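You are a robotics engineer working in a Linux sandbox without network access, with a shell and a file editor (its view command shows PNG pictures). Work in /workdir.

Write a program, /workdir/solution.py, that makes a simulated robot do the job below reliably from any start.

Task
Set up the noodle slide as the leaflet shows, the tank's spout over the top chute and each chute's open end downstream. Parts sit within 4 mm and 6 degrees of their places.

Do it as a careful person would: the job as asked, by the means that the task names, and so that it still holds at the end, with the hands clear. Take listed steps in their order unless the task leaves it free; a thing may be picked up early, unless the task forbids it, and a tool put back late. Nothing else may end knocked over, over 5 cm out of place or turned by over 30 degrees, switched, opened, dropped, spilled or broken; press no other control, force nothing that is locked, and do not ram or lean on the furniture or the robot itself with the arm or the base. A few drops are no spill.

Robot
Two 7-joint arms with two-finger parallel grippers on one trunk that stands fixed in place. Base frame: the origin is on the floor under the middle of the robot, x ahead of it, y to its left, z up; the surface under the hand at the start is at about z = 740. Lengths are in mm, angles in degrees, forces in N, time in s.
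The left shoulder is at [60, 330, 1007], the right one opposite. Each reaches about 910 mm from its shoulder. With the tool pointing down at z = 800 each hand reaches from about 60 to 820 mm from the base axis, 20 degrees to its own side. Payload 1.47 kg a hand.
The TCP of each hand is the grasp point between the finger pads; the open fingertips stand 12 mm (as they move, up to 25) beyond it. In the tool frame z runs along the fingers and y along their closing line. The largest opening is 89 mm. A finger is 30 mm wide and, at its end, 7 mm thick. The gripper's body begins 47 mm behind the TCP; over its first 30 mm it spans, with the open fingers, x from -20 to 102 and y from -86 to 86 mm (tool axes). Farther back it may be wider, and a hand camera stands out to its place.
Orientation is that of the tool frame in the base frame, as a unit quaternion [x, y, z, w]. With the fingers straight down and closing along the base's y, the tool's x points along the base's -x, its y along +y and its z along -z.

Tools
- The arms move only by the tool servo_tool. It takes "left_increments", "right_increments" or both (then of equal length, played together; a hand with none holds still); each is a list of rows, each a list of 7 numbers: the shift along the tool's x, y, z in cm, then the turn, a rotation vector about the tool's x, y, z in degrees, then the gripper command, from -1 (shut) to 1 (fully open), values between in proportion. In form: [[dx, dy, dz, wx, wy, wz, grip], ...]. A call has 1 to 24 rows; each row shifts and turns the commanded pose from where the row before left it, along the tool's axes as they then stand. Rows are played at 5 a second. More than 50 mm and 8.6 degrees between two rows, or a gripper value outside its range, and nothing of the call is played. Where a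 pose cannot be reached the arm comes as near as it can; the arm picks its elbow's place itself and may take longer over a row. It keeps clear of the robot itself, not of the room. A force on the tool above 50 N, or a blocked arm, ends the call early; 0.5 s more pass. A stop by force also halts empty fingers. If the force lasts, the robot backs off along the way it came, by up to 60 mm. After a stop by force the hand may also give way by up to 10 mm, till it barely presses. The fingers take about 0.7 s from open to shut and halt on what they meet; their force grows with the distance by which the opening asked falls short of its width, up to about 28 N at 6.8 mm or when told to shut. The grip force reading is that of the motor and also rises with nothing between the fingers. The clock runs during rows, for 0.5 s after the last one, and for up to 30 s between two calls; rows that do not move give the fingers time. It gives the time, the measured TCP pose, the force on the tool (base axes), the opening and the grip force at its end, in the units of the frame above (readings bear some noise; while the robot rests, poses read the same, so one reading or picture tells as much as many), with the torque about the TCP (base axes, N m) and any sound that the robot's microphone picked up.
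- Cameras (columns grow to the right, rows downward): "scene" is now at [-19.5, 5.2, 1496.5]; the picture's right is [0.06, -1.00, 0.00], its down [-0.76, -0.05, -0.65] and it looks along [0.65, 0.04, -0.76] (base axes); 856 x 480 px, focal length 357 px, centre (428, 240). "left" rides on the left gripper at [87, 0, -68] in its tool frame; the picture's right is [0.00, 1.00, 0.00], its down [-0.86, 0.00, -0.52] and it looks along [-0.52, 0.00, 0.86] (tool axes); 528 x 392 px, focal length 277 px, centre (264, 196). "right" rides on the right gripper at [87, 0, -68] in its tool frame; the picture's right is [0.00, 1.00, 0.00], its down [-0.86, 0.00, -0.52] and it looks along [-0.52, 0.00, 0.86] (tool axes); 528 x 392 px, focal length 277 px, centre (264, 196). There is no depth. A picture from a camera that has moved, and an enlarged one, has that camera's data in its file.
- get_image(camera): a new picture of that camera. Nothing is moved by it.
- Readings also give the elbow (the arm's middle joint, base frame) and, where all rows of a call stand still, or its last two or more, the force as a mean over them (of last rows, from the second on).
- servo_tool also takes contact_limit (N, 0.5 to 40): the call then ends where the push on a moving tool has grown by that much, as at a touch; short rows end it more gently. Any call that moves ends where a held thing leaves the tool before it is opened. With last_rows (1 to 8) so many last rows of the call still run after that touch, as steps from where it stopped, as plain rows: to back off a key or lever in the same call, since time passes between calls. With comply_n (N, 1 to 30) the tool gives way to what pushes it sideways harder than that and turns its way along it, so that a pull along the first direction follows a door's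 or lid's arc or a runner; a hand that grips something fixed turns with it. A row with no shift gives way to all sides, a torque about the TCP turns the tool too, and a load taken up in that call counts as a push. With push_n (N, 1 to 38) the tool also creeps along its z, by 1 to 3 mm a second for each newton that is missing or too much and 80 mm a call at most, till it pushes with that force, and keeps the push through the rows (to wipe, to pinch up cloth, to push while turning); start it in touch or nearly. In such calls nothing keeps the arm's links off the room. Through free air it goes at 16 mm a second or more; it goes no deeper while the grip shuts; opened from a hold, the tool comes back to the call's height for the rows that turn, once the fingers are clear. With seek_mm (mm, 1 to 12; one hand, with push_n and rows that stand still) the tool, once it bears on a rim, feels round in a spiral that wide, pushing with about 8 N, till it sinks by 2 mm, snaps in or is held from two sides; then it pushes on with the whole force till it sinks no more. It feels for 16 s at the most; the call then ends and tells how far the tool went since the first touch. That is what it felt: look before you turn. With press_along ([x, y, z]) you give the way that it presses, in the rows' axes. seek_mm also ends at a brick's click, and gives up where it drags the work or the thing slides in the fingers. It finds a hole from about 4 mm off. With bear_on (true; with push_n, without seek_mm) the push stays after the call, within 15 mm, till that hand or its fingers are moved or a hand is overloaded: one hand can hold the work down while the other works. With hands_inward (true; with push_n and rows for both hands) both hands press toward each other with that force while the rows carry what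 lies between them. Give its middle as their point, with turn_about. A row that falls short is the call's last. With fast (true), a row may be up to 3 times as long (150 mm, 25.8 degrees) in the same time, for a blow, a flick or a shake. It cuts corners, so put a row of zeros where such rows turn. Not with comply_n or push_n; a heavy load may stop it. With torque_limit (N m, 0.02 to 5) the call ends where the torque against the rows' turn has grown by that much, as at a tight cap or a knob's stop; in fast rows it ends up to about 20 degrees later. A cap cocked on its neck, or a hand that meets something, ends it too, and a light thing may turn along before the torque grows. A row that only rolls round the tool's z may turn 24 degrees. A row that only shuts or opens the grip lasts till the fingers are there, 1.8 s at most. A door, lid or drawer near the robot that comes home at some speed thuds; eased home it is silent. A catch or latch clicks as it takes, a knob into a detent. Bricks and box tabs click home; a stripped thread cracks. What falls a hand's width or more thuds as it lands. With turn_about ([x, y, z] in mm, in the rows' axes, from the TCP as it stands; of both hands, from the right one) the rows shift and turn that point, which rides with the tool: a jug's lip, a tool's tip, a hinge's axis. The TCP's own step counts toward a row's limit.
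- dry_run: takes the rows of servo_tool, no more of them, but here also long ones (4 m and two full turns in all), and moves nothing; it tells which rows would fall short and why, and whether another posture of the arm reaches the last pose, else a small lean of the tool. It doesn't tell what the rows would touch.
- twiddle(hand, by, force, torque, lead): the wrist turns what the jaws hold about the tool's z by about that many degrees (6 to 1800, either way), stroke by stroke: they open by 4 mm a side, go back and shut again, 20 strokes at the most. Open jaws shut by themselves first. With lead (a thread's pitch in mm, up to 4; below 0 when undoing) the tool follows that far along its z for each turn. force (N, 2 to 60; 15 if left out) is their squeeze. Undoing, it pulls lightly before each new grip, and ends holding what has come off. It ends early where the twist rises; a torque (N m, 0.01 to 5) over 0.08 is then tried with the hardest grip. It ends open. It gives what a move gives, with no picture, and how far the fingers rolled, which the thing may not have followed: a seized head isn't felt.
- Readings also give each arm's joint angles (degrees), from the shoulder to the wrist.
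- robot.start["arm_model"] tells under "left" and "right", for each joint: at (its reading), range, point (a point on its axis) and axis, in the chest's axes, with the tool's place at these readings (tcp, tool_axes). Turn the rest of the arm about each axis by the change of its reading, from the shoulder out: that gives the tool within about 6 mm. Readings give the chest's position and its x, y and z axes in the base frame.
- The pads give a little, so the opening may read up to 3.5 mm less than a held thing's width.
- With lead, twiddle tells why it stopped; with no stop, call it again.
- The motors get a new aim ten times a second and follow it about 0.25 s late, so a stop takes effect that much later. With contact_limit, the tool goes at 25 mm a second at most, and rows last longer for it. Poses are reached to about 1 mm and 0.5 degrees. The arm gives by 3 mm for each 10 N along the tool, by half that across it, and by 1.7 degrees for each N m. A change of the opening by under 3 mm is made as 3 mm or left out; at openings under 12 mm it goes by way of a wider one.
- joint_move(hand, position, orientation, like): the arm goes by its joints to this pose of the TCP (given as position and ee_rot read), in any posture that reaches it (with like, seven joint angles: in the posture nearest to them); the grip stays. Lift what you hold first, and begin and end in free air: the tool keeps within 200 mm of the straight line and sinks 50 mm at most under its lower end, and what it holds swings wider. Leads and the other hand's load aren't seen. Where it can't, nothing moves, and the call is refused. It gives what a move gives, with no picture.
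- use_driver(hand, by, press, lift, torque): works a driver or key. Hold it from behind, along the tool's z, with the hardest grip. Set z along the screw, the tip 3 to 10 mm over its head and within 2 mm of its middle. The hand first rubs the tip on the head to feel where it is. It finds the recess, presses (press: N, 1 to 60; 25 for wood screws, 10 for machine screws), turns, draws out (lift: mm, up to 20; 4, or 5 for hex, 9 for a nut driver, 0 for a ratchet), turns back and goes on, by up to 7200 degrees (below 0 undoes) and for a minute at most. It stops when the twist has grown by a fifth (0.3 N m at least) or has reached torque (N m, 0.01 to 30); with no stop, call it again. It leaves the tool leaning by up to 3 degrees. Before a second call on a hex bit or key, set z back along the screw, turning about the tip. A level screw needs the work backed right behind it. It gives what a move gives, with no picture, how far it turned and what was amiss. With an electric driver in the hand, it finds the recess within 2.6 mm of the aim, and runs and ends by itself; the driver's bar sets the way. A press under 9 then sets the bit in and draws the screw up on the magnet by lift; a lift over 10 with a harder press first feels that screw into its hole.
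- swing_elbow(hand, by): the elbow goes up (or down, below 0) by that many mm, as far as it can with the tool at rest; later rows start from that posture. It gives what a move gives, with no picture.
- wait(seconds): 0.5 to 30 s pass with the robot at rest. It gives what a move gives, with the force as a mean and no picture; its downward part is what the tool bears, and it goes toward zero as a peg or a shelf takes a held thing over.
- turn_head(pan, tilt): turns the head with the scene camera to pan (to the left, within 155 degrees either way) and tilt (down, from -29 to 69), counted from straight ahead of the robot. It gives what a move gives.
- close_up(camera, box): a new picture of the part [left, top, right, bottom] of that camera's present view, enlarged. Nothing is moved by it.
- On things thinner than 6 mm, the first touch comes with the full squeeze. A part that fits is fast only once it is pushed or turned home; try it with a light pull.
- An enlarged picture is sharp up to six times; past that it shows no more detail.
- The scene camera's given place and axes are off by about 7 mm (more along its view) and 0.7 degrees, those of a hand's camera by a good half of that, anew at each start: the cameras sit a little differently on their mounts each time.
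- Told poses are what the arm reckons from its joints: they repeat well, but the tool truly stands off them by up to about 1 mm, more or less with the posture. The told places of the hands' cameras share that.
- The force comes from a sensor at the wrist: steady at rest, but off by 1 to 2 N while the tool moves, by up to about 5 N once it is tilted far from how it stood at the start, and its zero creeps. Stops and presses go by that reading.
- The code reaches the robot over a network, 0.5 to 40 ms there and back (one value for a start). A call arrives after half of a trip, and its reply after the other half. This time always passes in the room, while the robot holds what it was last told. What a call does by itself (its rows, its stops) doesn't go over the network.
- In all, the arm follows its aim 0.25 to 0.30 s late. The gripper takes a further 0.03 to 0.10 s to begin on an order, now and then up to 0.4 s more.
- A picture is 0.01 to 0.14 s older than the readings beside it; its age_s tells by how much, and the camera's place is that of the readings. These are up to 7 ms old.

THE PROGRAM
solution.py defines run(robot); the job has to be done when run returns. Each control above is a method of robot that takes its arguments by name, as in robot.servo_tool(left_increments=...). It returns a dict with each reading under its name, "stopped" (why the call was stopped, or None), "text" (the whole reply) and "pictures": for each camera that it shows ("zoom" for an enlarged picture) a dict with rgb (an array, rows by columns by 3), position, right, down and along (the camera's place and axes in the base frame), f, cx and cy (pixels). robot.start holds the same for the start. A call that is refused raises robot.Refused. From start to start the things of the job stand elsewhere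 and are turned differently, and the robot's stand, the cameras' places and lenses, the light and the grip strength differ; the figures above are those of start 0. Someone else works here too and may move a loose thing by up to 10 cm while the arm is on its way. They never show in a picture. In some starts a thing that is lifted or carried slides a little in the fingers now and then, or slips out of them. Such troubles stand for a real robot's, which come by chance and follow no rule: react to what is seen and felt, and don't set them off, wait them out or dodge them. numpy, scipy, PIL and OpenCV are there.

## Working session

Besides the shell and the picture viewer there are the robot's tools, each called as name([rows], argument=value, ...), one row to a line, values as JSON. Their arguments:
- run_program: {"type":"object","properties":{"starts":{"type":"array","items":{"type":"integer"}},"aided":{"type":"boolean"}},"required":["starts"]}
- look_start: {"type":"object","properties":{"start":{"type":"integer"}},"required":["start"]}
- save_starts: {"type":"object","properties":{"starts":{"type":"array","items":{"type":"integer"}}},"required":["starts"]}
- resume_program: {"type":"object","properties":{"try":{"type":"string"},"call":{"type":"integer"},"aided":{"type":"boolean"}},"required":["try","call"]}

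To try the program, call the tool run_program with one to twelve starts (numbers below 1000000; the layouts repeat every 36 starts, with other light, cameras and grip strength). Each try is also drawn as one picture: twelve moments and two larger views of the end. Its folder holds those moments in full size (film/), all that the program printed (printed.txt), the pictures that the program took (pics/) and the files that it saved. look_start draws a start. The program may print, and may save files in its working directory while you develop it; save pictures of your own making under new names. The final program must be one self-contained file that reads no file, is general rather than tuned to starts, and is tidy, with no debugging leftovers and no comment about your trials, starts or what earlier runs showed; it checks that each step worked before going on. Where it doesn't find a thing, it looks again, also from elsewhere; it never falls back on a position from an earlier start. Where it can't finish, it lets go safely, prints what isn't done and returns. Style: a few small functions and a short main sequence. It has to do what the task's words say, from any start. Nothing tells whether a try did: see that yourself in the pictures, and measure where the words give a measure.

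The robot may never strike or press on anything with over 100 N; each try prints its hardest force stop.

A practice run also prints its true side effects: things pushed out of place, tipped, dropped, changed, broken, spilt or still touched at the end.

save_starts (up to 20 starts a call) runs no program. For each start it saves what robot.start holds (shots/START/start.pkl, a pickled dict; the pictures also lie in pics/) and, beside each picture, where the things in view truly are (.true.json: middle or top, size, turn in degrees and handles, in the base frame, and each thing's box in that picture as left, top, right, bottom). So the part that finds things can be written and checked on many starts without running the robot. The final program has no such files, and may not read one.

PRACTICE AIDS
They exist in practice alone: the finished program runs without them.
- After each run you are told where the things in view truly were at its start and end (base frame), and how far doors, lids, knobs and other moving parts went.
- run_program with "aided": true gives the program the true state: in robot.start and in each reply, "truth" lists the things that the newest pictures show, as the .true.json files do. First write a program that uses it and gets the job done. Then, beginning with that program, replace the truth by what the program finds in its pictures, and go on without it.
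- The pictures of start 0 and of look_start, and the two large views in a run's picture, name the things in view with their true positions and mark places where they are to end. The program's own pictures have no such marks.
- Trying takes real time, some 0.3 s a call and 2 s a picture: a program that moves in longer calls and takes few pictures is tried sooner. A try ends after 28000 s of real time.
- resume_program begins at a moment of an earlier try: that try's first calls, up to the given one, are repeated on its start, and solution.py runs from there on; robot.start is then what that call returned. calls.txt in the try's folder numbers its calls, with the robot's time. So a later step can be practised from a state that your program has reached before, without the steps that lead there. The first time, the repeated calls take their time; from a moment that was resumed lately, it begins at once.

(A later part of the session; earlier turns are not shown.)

View /workdir/pics/m.png

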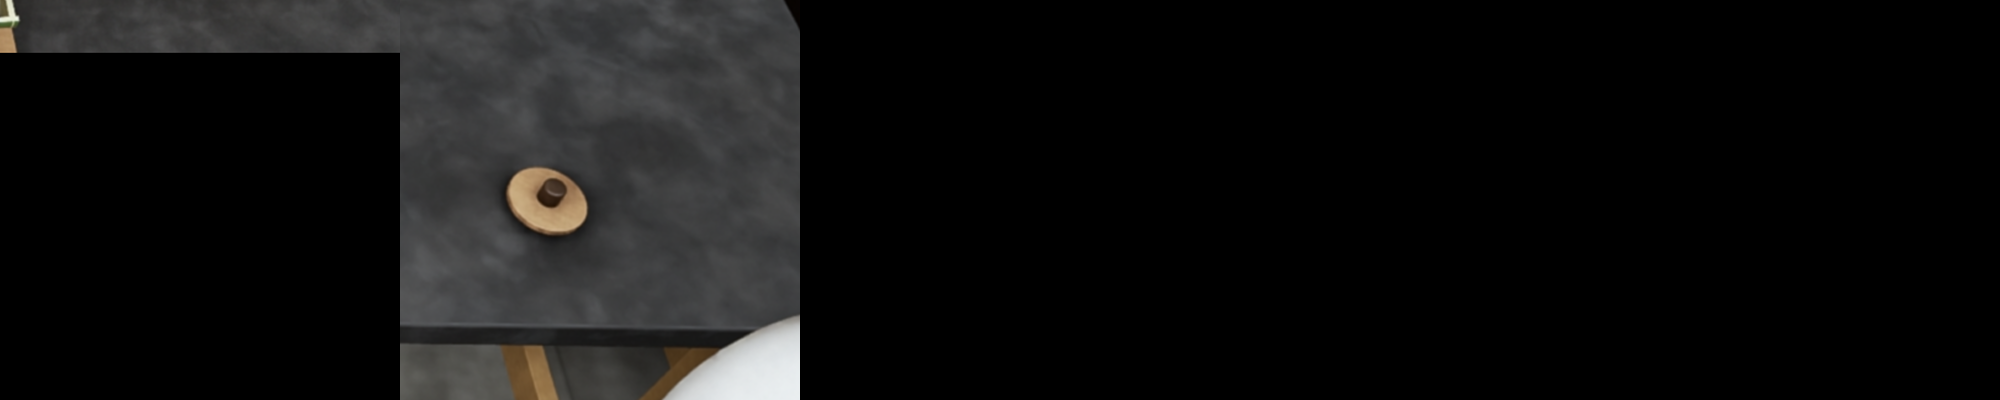

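```bash
cd /workdir/dev; wc -l p*.py; cat p6_job.py
```

```text
  399 p1_shapes.py
  277 p2_vision.py
  228 p3_arm.py
  142 p4_plan.py
  269 p5_bench.py
  291 p6_job.py
    9 pecks.py
 1615 total


# ---------------------------------------------------------------- choosing the next move

def options(bench, thing, instead_of):
    return {arm: ways(arm, thing, bench.others(instead_of), bench.failures) for arm in bench.arms.values()}


def free_spots(bench, thing, near, lean=np.eye(4), turn=90):
    """Poses on the table, among the other things, where the thing could be set down; the nearest first."""
    hull, room = cv2.convexHull(np.float32(bench.ground)), Room(bench.others(thing))
    points = [p for p in grid(300, 600, 40, (550, 0, TABLE)) if cv2.pointPolygonTest(hull, p[:2].tolist(), True) > 0]
    poses = (frame(p, yaw) @ lean for p in sorted(points, key=lambda p: norm(p[:2] - near[:2]))
             for yaw in range(0, thing.kind.period or 1, turn))
    for pose in poses:
        plan = apply(pose, thinned(thing.kind.skin, 150)) * (1, 1, 0)
        if min(room.distance(plan + (0, 0, TABLE + z), table=False).min() for z in (10, 60)) > 30:
            yield pose


def detours(bench, thing, takes, leaves):
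    """Moves to spots on the table from where the thing can go on; a fallen post may first be laid down handily."""
    for pose in islice(free_spots(bench, thing, (400, 0)), 0, 48, 3):
        between = options(bench, Thing(thing.kind, pose), thing)
        move = join(thing, takes, between, pose, 0)
        move.cost += join(thing, between, leaves, pose, 0).cost + 30
        yield move
    if thing.kind in POSTS.values() and tilt(thing.pose) > 30:
        for pose in islice(free_spots(bench, thing, (400, 0), lying(thing.kind, 90)), 0, 24, 3):
            move = join(thing, takes, options(bench, Thing(thing.kind, pose), thing), pose, 0)
            move.cost += 300
            yield move


def rightings(bench, thing):
    """Moves that roll a toppled chute till it will fall on its feet or, on the way to that, onto a side."""
    def rolled(roll):
        spots = [pose for way in (-1, 1)
                 for pose in free_spots(bench, thing, (450, 0), lying(thing.kind, roll=way * roll), 30)]
        return [(pose, options(bench, Thing(thing.kind, pose), thing)) for pose in spots[::len(spots) // 300 + 1]]

    takes, ends = options(bench, thing, thing), rolled(25)
    yield from (join(thing, takes, leaves, pose, 0) for pose, leaves in ends)
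    for pose, between in rolled(90):
        move = join(thing, takes, between, pose, 0)
        move.cost += min((join(thing, between, leaves, end, 0).cost for end, leaves in ends), default=np.inf) + 30
        yield move


def astray(thing):
    return tilt(thing.pose) > 10 or thing.pose[2, 3] > TABLE + 15


def choose(bench, step):
    """The best move for a step: straight to a place or, if no arm can do that well, to a spot on the way."""
    moves = [move for kind in TOPPLED for thing in bench.all(kind) for move in rightings(bench, thing)]
    if any(np.isfinite(move.cost) for move in moves):
        return min(moves, key=lambda move: move.cost)
    placed = [bench.occupant(place) for place in PLACES]
    open_places = [place for place in step if not bench.occupant(place)]
    takes = {thing: options(bench, thing, thing) for kind in {place.kind for place in open_places}
             for thing in bench.all(kind) if thing not in placed}
    plans = []
    for (number, place), thing in product(enumerate(open_places), takes):
        if thing.kind is place.kind:
            leaves = options(bench, Thing(place.kind, bench.seat(place)), thing)
            leaves = {arm: (poses, costs + 100 * blind(place.kind)) for arm, (poses, costs) in leaves.items()}
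            move = join(thing, takes[thing], leaves, bench.seat(place), place.sink)
            move.cost += 6 * number
            plans.append((move, leaves))
    if not plans:
        raise Trouble(f"no {open_places[0].kind.name} is to be found")
    plans.sort(key=lambda plan: plan[0].cost - 100 * astray(plan[0].thing))
    best = plans[0][0]
    for thing, leaves in [(move.thing, leaves) for move, leaves in plans if min(move.cost, best.cost) > 65][:2]:
        best = min([best, *detours(bench, thing, takes[thing], leaves)], key=lambda move: move.cost)
    if not np.isfinite(best.cost):
        raise Trouble(f"no hand can bring the {best.thing.kind.name} to its place")
    return best


# ---------------------------------------------------------------- moving a part

SHADE = 0.35  # how much light may be left under the hand


def follow_thing(bench, arm, thing, freedom, least):
    """Fits a resting thing anew in the hand's picture, where it must show with the least likeness."""
    seen = track([arm.look(SHADE)], thing, bench.others(thing), resting(thing, freedom))
    doubts = sum(norm(thing.middle - failed[:3, 3]) < 130 for failed in bench.failures)
    if seen.in_sight >= 12 and seen.likeness < least / (1 + doubts):
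        bench.things.remove(thing)
        raise Trouble(f"the {thing.kind.name} is not where it was")
    if norm(seen.middle - thing.middle) > 3 * freedom:
        bench.things.remove(thing)
        raise Trouble(f"the {thing.kind.name} has moved")
    if seen.likeness > 0.3:
        thing.pose = seen.pose


def take(bench, move):
    """Takes the thing and lifts it clear."""
    arm, thing, grip = bench.use(move.arm), move.thing, GRIPS[move.thing.kind]
    hold, opening = inv(thing.pose) @ move.take, opening_at(arm, move.take, thing, bench.others(thing))
    arm.open_to(opening)
    arm.travel(raised(move.take, HOVER), Room(bench.things))
    follow_thing(bench, arm, thing, 6, 0.33)
    arm.move([raised(thing.pose @ hold, 48), thing.pose @ hold], step=10, contact_limit=6)
    follow_thing(bench, arm, thing, 2, 0.15)
    if abs((inv(arm.pose) @ thing.pose @ hold)[1, 3]) > 1:
        arm.move([thing.pose @ hold] * 2, step=5)
    arm.open_to(0)
    if abs(arm.opening - grip.width) > 4.5:
        arm.open_to(opening)
        raise Trouble(f"the fingers did not close on the {thing.kind.name}")
    arm.load, arm.held = thing, inv(arm.pose) @ thing.pose
    arm.move([raised(arm.pose, 32)], step=10)


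def both_views(bench, arm, thing):
    """Pictures of the thing by the hand's camera and by the head's."""
    return [arm.look(SHADE), bench.close_up(thing.middle, 1400 if thing.kind.radius > 70 else 1800)]


def fit_load(views, thing, hand, others, anchors):
    """The held thing fitted to the pictures; it may have slid down, or swung or rolled between the pads."""
    by_rim, chute = thing.kind in (PAIL, STRAINER), thing.kind in CHUTES
    axes = frame(hand[:3, 3] - thing.pose[:3, 3]) @ thing.pose if chute else hand

    def fit(freedom, slide=0, swing=0, roll=0):
        start = Thing(thing.kind, raised(axes, -slide) @ frame(pitch=swing, roll=roll) @ inv(axes) @ thing.pose)
        return (refit if slide or roll else track)(views, start, others, freedom, (6, 4, 3, 2, 1.2), axes, anchors)

    play = 4 if by_rim or chute else 0.4
    tight = (1.5, 1.5, 2, play, 2, 1.5) if by_rim else (2, 0.7, 2, play, 1.5, 0.6)
    seen = fit(tight)
    for other in [fit(tight, slide=6), *(fit(tight, roll=roll) for roll in (-10, 10) if chute)]:
        seen = other if other.beats(seen, 0.04) else seen
    for slide, swing in product((3, 13, 24), (0, 7, -7, 15, -15, 25, -25, 38, -38)):
        if seen.likeness > 0.5:
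            break
        other = fit((3, 2, 3, play, 4, 2) if by_rim else (3, 0.8, 3, play, 4, 1), slide, swing)
        seen = other if other.likeness > 0.4 and other.beats(seen, 0.1) else seen
    return seen


def measure_load(bench, arm):
    """Finds how the thing now sits in the fingers, and where the hand is over the board."""
    thing, arm.error = arm.load, np.eye(4)
    thing.pose = arm.pose @ arm.held
    views = both_views(bench, arm, thing)
    if not arm.holding:
        raise Trouble(f"the {thing.kind.name} slipped out")
    seen = fit_load(views, thing, arm.pose, bench.others(thing), bench.anchors(thing))
    if seen.likeness < 0.12:
        raise Trouble(f"the {thing.kind.name} is not seen in the hand")
    arm.error = seen.shift
    thing.pose, arm.held = seen.pose, inv(arm.pose) @ seen.pose


def carry(bench, arm, goal, height):
    """Brings the load to that height over its goal; returns the goal, turned as suits the hand if it is round."""
    thing, others = arm.load, bench.others(arm.load)
    (pose,), (cost,) = ways(arm, Thing(thing.kind, goal), others, held=arm.held)
    if not np.isfinite(cost):
        raise Trouble(f"the {thing.kind.name} cannot be set down as it is held")
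    arm.travel(raised(pose, height), Room(others), apply(arm.held, thing.kind.skin), 20)
    return pose @ arm.held


def line_up(bench, arm, goal, height):
    """Holds the load straight over its goal, as the pictures show it."""
    for _ in range(5):
        measure_load(bench, arm)
        shift, turn = misplacement(arm.load, raised(goal, height))
        if shift > 15 or turn > 10:
            goal = carry(bench, arm, goal, height)
            continue
        arm.settle(raised(goal, height))
        if shift < 2 and turn < 1.5:
            break
    return goal


def seat(bench, arm, goal, sink):
    """Lowers the load till it rests at its goal; where it catches on a rim, lifts it and aims a little aside."""
    thing, goal = arm.load, carry(bench, arm, goal, sink + 12)
    for attempt in range(8):
        goal = line_up(bench, arm, goal, sink + 6)
        aim = frame(apply(frame(yaw=137 * attempt), (0.45 * max(attempt - 1, 0), 0, 0))) @ goal @ inv(arm.held)
        arm.follow([raised(aim, sink + 4), raised(aim, -4)], step=2.2, contact_limit=5)
        if not arm.holding:
            raise Trouble(f"the {thing.kind.name} slipped out")
        height = (arm.pose @ arm.held - goal)[2, 3]
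        if height < (sink / 2 or 12):
            thing.pose = goal
            return
        arm.move([raised(arm.pose, sink + 6 - height)], step=10)
    raise Trouble(f"the {thing.kind.name} does not go into its seat")


def let_go(bench, arm):
    arm.open_to(opening_at(arm, arm.pose, arm.load, bench.others(arm.load)))
    if arm.load.kind in TOPPLED:
        arm.follow([arm.pose @ frame((0, 0, -35))], step=5, contact_limit=6)
    arm.load, arm.error = None, np.eye(4)
    arm.rise()


def transfer(bench, move):
    arm, thing = move.arm, move.thing
    take(bench, move)
    measure_load(bench, arm)
    seat(bench, arm, move.goal, move.sink)
    let_go(bench, arm)
    if thing.kind in TOPPLED:
        bench.things.remove(thing)
        bench.survey()
    else:
        confirm(bench, arm, thing)


def confirm(bench, arm, thing):
    """Looks whether the thing stays where the hand has left it."""
    freedom = (2, 2, 2, 2, 2, 2 * bool(thing.kind.period))
    views = both_views(bench, arm, thing)
    seen = track(views, thing, bench.others(thing), freedom, (5, 3, 2, 1.2), anchors=bench.anchors(thing))
    if seen.likeness < 0.3:
        bench.things.remove(thing)
        raise Trouble(f"the {thing.kind.name} did not stay")
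    thing.pose = seen.pose


def free_hand(bench, arm):
    """Sets down on the table whatever the hand still holds, and draws the hand up."""
    thing = arm.load
    arm.follow([arm.pose])
    if thing and arm.holding:
        spots = islice(free_spots(bench, thing, arm.pose[:3, 3]), 60)
        spots = (pose for pose in spots
                 if ways(arm, Thing(thing.kind, pose), bench.others(thing), held=arm.held)[1][0] < 60)
        with suppress(Trouble, StopIteration):
            seat(bench, arm, next(spots), 0)
            return let_go(bench, arm)
    if thing and arm.holding:
        arm.follow([raised(arm.pose, TABLE - arm.pose[2, 3])], step=5, contact_limit=4)
    if thing:
        bench.things.remove(thing)
        return let_go(bench, arm)
    return arm.rise()


# ---------------------------------------------------------------- the job

def next_step(bench):
    return next((step for step in STEPS if not all(map(bench.occupant, step))), None)


def build(bench):
    """Makes move after move in the leaflet's order, looking the table over after a mishap and at the end."""
    bench.survey()
    fruitless, most = 0, 0
    while next_step(bench) and fruitless < 8:
        move = None
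        try:
            move = choose(bench, next_step(bench))
            transfer(bench, move)
            if not next_step(bench):
                bench.survey()
        except (Trouble, bench.robot.Refused) as trouble:
            print(trouble)
            if move:
                bench.failures.append(move.take)
                free_hand(bench, move.arm)
            else:
                fruitless += 3
            bench.survey([move.arm.look()] if move else [])
        placed = len(list(filter(bench.occupant, PLACES)))
        fruitless, most = 0 if placed > most else fruitless + 1, max(most, placed)


def run(robot):
    bench = Bench(robot)
    try:
        bench.get_ready()
        build(bench)
    except (Trouble, robot.Refused) as trouble:
        print(trouble)
    bench.park()
    undone = [place.kind.name for place in PLACES if not bench.occupant(place)]
    print("Not in place: " + ", ".join(undone) if undone else "The noodle slide is set up.")
```

```bash
cd /workdir/dev; cat p3_arm.py p4_plan.py
```

```text
# ---------------------------------------------------------------- the arms

UPPER_ARM, FOREARM, WRIST_BACK, WRIST_ASIDE, WIDEST = 297.7, 351.2, 247.0, 76.0, 89.0
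HOVER = 70.0
REST_ANGLES = [-64, -15, 0, 102, 0, 93, 0]


class Trouble(Exception):
    """A step did not go as planned."""


def tool(at, yaw=0, pitch=0, roll=0):
    """Fingers down and the camera toward yaw; pitch swings the fingers toward the camera's side."""
    return frame(at, yaw, -pitch, 180 + roll)


def fingertip(opening):
    """How far the fingers reach beyond the TCP."""
    return np.sqrt(55 ** 2 - (opening / 2 - 9) ** 2) - 29.9


def hand_balls(opening, tip):
    """Spheres (x, y, z, radius) that make up the hand, in the tool's frame."""
    finger = [(x, 3.5, -3.5, 3.5) for x in (-12.5, -6, 0, 6, 12.5)]
    finger += [(x, 6.5, z, 6.5) for x, z in product((-9.5, 0, 9.5), (-14, -24, -34))]
    finger += [(x, y, z, 12) for x in (-6, 6) for y, z in ((12, -46), (20, -60), (29, -74))]
    finger = np.add(finger, (0, opening / 2, tip, 0))
    body = [(0, y, -67, 20) for y in (-32, -16, 0, 16, 32)] + [(0, y, z, 38) for y in (-14, 14) for z in (-100, -130)]
    body += [(0, 0, z, 48) for z in (-170, -205, -240)] + [(-43, y, z, 18) for y in (-6, 6) for z in (-93, -106)]
    body += [(90, 0, -78, 26), (68, 0, -115, 20), (48, 0, -148, 22)]
    return np.vstack([finger, finger * (1, -1, 1, 1), body])


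class Arm:
    def __init__(self, robot, side):
        self.robot, self.side, self.reply = robot, side, robot.start
        self.sign = 1 if side == "left" else -1
        self.shoulder = np.array([60.0, 330 * self.sign, 1007])
        self.rest = tool((230, 680 * self.sign, 1150), 64 * self.sign)
        self.camera = Camera(side, (1.5, 1.5, 1, 0.2, 0.2, 0.2))
        self.camera.balance(robot.start["pictures"][side])
        self.error = np.eye(4)  # from where the arm tells it is to where it is
        self.grip = 1.0
        self.load, self.held = None, None  # the thing it has taken, and that thing's pose in the tool's frame

    def reading(self, name):
        return np.array(self.reply[f"{self.side}_{name}"])

    @property
    def pose(self):
        told = frame(self.reading("position"))
        told[:3, :3] = Rotation.from_quat(self.reading("ee_rot")).as_matrix()
        return self.error @ told

    @property
    def opening(self):
        return float(self.reading("gripper_width"))

    @property
    def holding(self):
        return self.grip == -1 and self.opening > 3

    @property
    def awkward(self):
        """Whether the elbow has swung far round or the wrist has flipped."""
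        angles = self.reading("joint angles")
        return abs(angles[2]) > 80 or angles[5] < 0

    def wrist(self, poses):
        """Where the wrist stands from the shoulder, and the hand's twist from its middle position."""
        x, z = poses[..., :3, 0], poses[..., :3, 2]
        back = poses[..., :3, 3] - WRIST_BACK * z - self.shoulder
        out = unit(back * (1, 1, 0))
        aside = unit(out - z * (out * z).sum(-1, keepdims=True))
        twist = np.arctan2((np.cross(aside, x) * z).sum(-1), (aside * x).sum(-1))
        return back - WRIST_ASIDE * aside, np.degrees(twist)

    def elbow(self, wrist):
        """Where the raised elbow stands from the shoulder."""
        span = np.clip(norm(wrist, axis=-1, keepdims=True), 60, 648)
        along = (span ** 2 + UPPER_ARM ** 2 - FOREARM ** 2) / (2 * span)
        way = unit(wrist)
        return way * along + unit((0, 0, 1) - way * way[..., 2:]) * np.sqrt(UPPER_ARM ** 2 - along ** 2)

    def strain(self, poses):
        """How awkward each pose is; endless if it is out of reach."""
        wrist, twist = self.wrist(poses)
        span, out = norm(wrist, axis=-1), unit(wrist * (1, 1, 0))
        across = -self.sign * np.degrees(np.arctan2(wrist[..., 1], wrist[..., 0]))
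        sideways = abs(np.cross(out, poses[..., :3, 2])[..., 2])
        cost = (0.05 * abs(twist) + 0.4 * np.maximum(abs(twist) - 100, 0)
                + 15 * sideways + 0.5 * np.maximum(across - 40, 0)
                + 0.3 * np.maximum(span - 600, 0) + 9 * np.maximum(span - 634, 0) + 0.3 * np.maximum(200 - span, 0))
        reached = (span < 642) & (span > 140) & (wrist[..., 0] > 0) & (abs(twist) < 140) & (across < 65)
        return np.where(reached, cost, np.inf)

    def balls(self, poses, opening, tip=None):
        """The spheres of the hand and the forearm at each pose."""
        hand = hand_balls(opening, fingertip(opening) if tip is None else tip)
        wrist = self.wrist(poses)[0][:, None]
        forearm = self.shoulder + wrist + (self.elbow(wrist) - wrist) * np.linspace(0, 1, 6)[:, None]
        centres = np.concatenate([apply_all(poses, hand[:, :3]), forearm], axis=1)
        return np.dstack([centres, np.tile(np.r_[hand[:, 3], [58] * 6], (len(poses), 1))])

    def shadow(self):
        """The spheres of the whole arm as it stands."""
        joints = [(*self.shoulder + self.wrist(self.pose)[0], 58), (*self.reading("elbow"), 85), (*self.shoulder, 85)]
        return np.vstack([self.balls(self.pose[None], self.opening)[0],
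                          *(np.linspace(a, b, 7) for a, b in pairwise(joints))])

    def clearance(self, poses, room, opening, tip=None):
        balls = self.balls(poses, opening, tip)
        return (room.distance(balls[..., :3]).reshape(balls.shape[:2]) - balls[..., 3]).min(1)

    def polar(self, pose):
        """Bearing, distance and height from the shoulder, then yaw from that bearing, pitch and roll."""
        x, y, z = pose[:3, 3] - self.shoulder
        yaw, pitch, roll = Rotation.from_matrix(pose[:3, :3]).as_euler("ZYX", degrees=True)
        return np.array([heading((x, y)), np.hypot(x, y), z, wrap(yaw - heading((x, y))), -pitch, wrap(roll - 180)])

    def within_reach(self, pose):
        """The pose, drawn in or pushed out as far as the arm needs."""
        out = unit((pose[:3, 3] - self.shoulder) * (1, 1, 0))
        for _ in range(4):
            span = norm(self.wrist(pose)[0])
            pose = frame(out * (np.clip(span, 140, 643) - span)) @ pose
        return pose

    def sweep(self, start, end):
        """Poses that swing round the shoulder from start to end."""
        a, b = self.polar(start), self.polar(end)
        change = abs(b - a)
        steps = max(norm(change[:3] * (max(a[1], b[1]) / 57, 1, 1)) / 40,
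                    norm([b[0] + b[3] - a[0] - a[3], *change[4:]]) / 7.5)
        path = []
        for bearing, distance, height, yaw, pitch, roll in np.linspace(a, b, 2 + int(steps))[1:]:
            at = self.shoulder + apply(frame(yaw=bearing), (distance, 0, height))
            path.append(self.within_reach(tool(at, bearing + yaw, pitch, roll)))
        return path

    def route(self, end, room, load=None, margin=35):
        """The lowest way up, across and down that keeps clear; load is points in the tool's frame."""
        start = self.pose
        for height in np.arange(max(start[2, 3], end[2, 3]), 1300, 20):
            corners = [start, raised(start, height - start[2, 3]), raised(end, height - end[2, 3]), end]
            legs = [self.sweep(a, b) for a, b in pairwise(corners)]
            across = np.array([legs[0][-1], *legs[1]])
            gap = self.clearance(across, room, self.opening).min()
            if load is not None:
                gap = min(gap, room.distance(apply_all(across, load)).min())
            if gap > margin:
                return legs
        raise Trouble("there is no free way")

    def follow(self, path, step=48.0, **options):
        """Goes straight from pose to pose; tells whether nothing stopped it."""
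        rows = []
        for a, b in pairwise([self.pose, *path]):
            change = as_six(inv(a) @ b)
            count = 1 + int(max(norm(change[:3]) / step, norm(change[3:]) / 8.4))
            for here, there in pairwise(nudge(change * i / count) for i in range(count + 1)):
                rows.append([*(as_six(inv(here) @ there) / (10, 10, 10, 1, 1, 1)).tolist(), self.grip])
        for i in range(0, len(rows), 24):
            self.reply = self.robot.servo_tool(**{f"{self.side}_increments": rows[i:i + 24]}, **options)
            if self.reply["stopped"]:
                return False
        return True

    def move(self, path, **options):
        if not self.follow(path, **options):
            raise Trouble(self.reply["stopped"])
        if norm(self.pose[:3, 3] - path[-1][:3, 3]) > 8:
            raise Trouble(f"the {self.side} arm fell short")

    def travel(self, end, room, load=None, margin=35):
        for leg in self.route(end, room, load, margin):
            if norm(as_six(inv(self.pose) @ leg[-1])) > 2:
                self.move(leg)

    def settle(self, pose):
        """Brings the load to that pose, taking out what error is left after a move."""
        for _ in range(4):
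            if norm(as_six(inv(self.pose @ self.held) @ pose) * (1, 1, 0.3, 1, 1, 1)) < 0.5:
                break
            self.move([pose @ inv(self.held)] * 2, step=12)

    def open_to(self, opening):
        self.grip = float(np.clip(2 * opening / WIDEST - 1, -1, 1))
        self.follow([self.pose])

    def rise(self):
        self.follow([self.within_reach(raised(self.pose, height)) for height in (8, 18, 30, 45, HOVER)])

    def unfold(self):
        """Goes from any posture to the rest, with the elbow up and every joint near its middle."""
        if self.pose[2, 3] < 1140:
            self.follow([raised(self.pose, 1180 - self.pose[2, 3])])
        self.reply = self.robot.joint_move(hand=self.side, position=self.rest[:3, 3].tolist(),
                                           orientation=Rotation.from_matrix(self.rest[:3, :3]).as_quat().tolist(),
                                           like=REST_ANGLES)

    def park(self, room):
        with suppress(Trouble):
            self.travel(self.rest, room)
        if abs(self.reading("joint angles") - REST_ANGLES).max() > 25 or norm(self.pose[:3, 3] - self.rest[:3, 3]) > 8:
            with suppress(self.robot.Refused):
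                self.unfold()

    def look(self, light=1.0):
        self.reply = self.robot.wait(seconds=0.5)
        picture = self.robot.get_image(camera=self.side)["pictures"][self.side]
        view = View(picture, self.camera, self.balls(self.pose[None], self.opening)[0])
        view.shift, view.light = self.error, light
        return view

    def look_from(self, pose, room):
        """Takes a picture from this pose, raised to well above all things."""
        pose = self.within_reach(raised(pose, max(1040 - pose[2, 3], 0)))
        while self.clearance(pose[None], room, self.opening)[0] < 40:
            pose = self.within_reach(raised(pose, 20))
        self.travel(pose, room)
        return self.look()

    def facing(self, point, yaw=0, pitch=0):
        """A tool pose at the point; yaw counts from the way there."""
        return tool(point, heading(point - self.shoulder) + yaw, pitch)


# ---------------------------------------------------------------- the leaflet

@dataclass(eq=False)
class Place:
    """Where a part belongs in the board's frame, how far it sinks into its seat, and what it rests on."""
    kind: Kind
    pose: np.ndarray
    sink: float
    on: tuple = ()


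def leaflet_steps():
    """The places in the leaflet's order; within a step the order is free."""
    foot = BOARD_TOP - 18
    black, *red, yellow_a, yellow_b, white_a, white_b = (Place(POSTS[c], frame((x, y, foot)), 18) for c, x, y in HOLES)

    def on_posts(kind, posts, yaw):
        shoulder = np.mean([post.pose[:3, 3] for post in posts], axis=0) + (0, 0, posts[0].kind.height - PEG)
        return Place(kind, frame(shoulder, yaw), PEG, posts)

    pail = Place(PAIL, frame((*PAIL_RING, BOARD_TOP)), 5)
    strainer = Place(STRAINER, raised(pail.pose, 19), 26, (pail,))
    cups = [Place(CUP, frame((*at, BOARD_TOP)), 5) for at in CUP_RINGS]
    tank = on_posts(TANK, (black,), 0)
    return [[pail], [strainer], cups, [white_a, white_b, black, yellow_a, yellow_b, *red],
            [on_posts(LONG_CHUTE, (white_a, white_b), 180)], [on_posts(SHORT_CHUTE, (yellow_a, yellow_b), -90)],
            [on_posts(LONG_CHUTE, tuple(red), 0)], [tank], [Place(LID, raised(tank.pose, 63), 7, (tank,))]]


STEPS = leaflet_steps()
PLACES = [place for step in STEPS for place in step]


# ---------------------------------------------------------------- ways to hold the parts

@dataclass
class Grip:
    """How wide a part is between the pads, how far they open for it, and tool poses in its frame."""
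    width: float
    opening: float
    holds: np.ndarray
    costs: np.ndarray


def grip_at(points, width, opening, depth, turns=(0,), rolls=(0,)):
    """The fingers reach past a point, best the first, by depth or, where there is no room for that, only just."""
    holds, costs = [], []
    pitches = (0, 12, 25, 38, 55, 70, 90, 110, -15, -30, -45)
    for point, turn, pitch, roll, shallow in product(points, turns, pitches, rolls, (False, True)):
        back = (10 * np.sign(pitch if pitch < 60 else pitch - 90), 0, 6) if shallow else (0, 0, depth)
        hold = frame(point, turn, roll=roll) @ tool((0, 0, 0), pitch=pitch)
        holds.append(hold @ frame(np.add(back, (0, 0, -fingertip(width)))))
        costs.append(0.3 * abs(pitch) + 1.5 * max(abs(pitch) - 30, 0) + 3 * abs(roll)
                     + 40 * shallow + 25 * (point != points[0]))
    return Grip(width, opening, np.array(holds), np.array(costs))


def foot_grip(kind):
    """The fingers straddle a chute's foot, from below or from a side, and stop short of the trough."""
    holds = []
    for foot, turn, angle in product(kind.solids[-2:], (-90, 90), (0, 15, 30, 45, 60, 75, 90)):
        x, side = foot.pose[0, 3], np.sin(np.radians(angle))
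        height = min(apply(RIM, (x, 0, -25.5))[2] - 16 * side, 14)
        for way in (-1, 1):
            tip = frame((x, 7 * way * side, height), roll=way * angle) @ frame(yaw=turn)
            holds.append(tip @ frame((0, 0, -fingertip(24))))
    return Grip(24, 44, np.array(holds), np.zeros(len(holds)))


GRIPS = {PAIL: grip_at([(0, 47.4, 36)], 7, 32, 12), STRAINER: grip_at([(0, 46, 33)], 19, 42, 11),
         CUP: grip_at([(0, 0, 44)], 55, 76, 16), LID: grip_at([(0, 0, 22)], 16, 40, 7.5),
         TANK: grip_at([(0, 0, 56)], 52, 72, 18, range(0, 360, 15)),
         **{kind: grip_at([(0, 0, 42), (-40, 0, 45), (40, 0, 39)], 44, 64, 19, (0, 180), (0, -8, 8, -16, 16))
            for kind in CHUTES},
         **{kind: foot_grip(kind) for kind in TOPPLED},
         **{kind: grip_at([(0, 0, kind.height - 25)], 24, 42, 18) for kind in POSTS.values()}}


def blind(kind):
    """Which holds put the hand's camera so straight over a post that it cannot see the foot."""
    return (norm(apply_all(GRIPS[kind].holds, [(87, 0, -68)])[:, 0, :2], axis=1) < 35) & (kind in POSTS.values())


def gaps(arm, poses, room, grip, opening):
    """How near the hand comes to things on its way down to each pose."""
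    gap = np.full(len(poses), 99.0)
    for lift in (0, 15, 32, 50, HOVER):
        clear = gap > 1
        here = arm.clearance(raised(poses[clear], lift), room, opening, fingertip(grip.width))
        gap[clear] = np.minimum(gap[clear], here)
    return gap


def opening_at(arm, pose, thing, others):
    """The opening that the thing's grip asks for, or less where the fingers would come too near to another."""
    grip, room = GRIPS[thing.kind], Room(others)
    return max(np.arange(grip.opening, grip.width + 5, -1),
               key=lambda opening: min(gaps(arm, pose[None], room, grip, opening)[0], (opening - grip.width) / 2, 4))


def ways(arm, thing, others, failures=(), held=None):
    """For each hold on the thing, or the one it is held by, the best tool pose to come down to, and its cost."""
    grip = GRIPS[thing.kind]
    holds, costs, lift = (grip.holds, grip.costs, HOVER) if held is None else (inv(held)[None], [0], HOVER / 2)
    spins = np.array([frame(yaw=yaw) for yaw in range(0, 1 if thing.kind.period else 360, 15)])
    poses = (thing.pose @ spins @ holds[:, None]).reshape(-1, 4, 4)
    costs = np.maximum(arm.strain(poses), arm.strain(raised(poses, lift))) + np.repeat(costs, len(spins)) / 2
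    for failed in failures:
        costs += 30 * (abs(poses - failed)[:, :3, :3].max((1, 2)) < 0.3) * (norm(thing.middle - failed[:3, 3]) < 130)
    tried = np.flatnonzero(np.isfinite(costs) & (poses[:, 2, 2] < -0.3))
    in_the_way = held is None and not (thing.kind in TOPPLED and tilt(thing.pose) < 30)
    tried = tried[gaps(arm, poses[tried], Room([thing] * in_the_way), grip, grip.opening) > 1]
    room = Room([other for other in others if norm(other.middle - thing.middle) < other.kind.radius + 450])
    gap = np.zeros(len(poses))
    gap[tried] = gaps(arm, poses[tried], room, grip, grip.opening)
    tight = tried[gap[tried] < 3]
    gap[tight] = np.minimum(gaps(arm, poses[tight], room, grip, grip.width + 6), 3)
    costs += 2 * np.maximum(12 - gap, 0) + 10 * np.maximum(5 - gap, 0) + np.where(gap > 1, 0, np.inf)
    best = costs.reshape(-1, len(spins)).argmin(1) + len(spins) * np.arange(len(holds))
    return poses[best], costs[best]


@dataclass
class Move:
    """An arm takes a thing at a tool pose and brings it to a goal, where it sinks so far into its seat."""
    cost: float
    arm: Arm
    thing: Thing
    take: np.ndarray
    goal: np.ndarray
    sink: float


def join(thing, takes, leaves, goal, sink):
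    """The cheapest move made of each arm's ways to take the thing and to leave it."""
    moves = []
    for arm in takes:
        costs = takes[arm][1] + leaves[arm][1]
        moves.append(Move(costs.min(), arm, thing, takes[arm][0][costs.argmin()], goal, sink))
    return min(moves, key=lambda move: move.cost)
```

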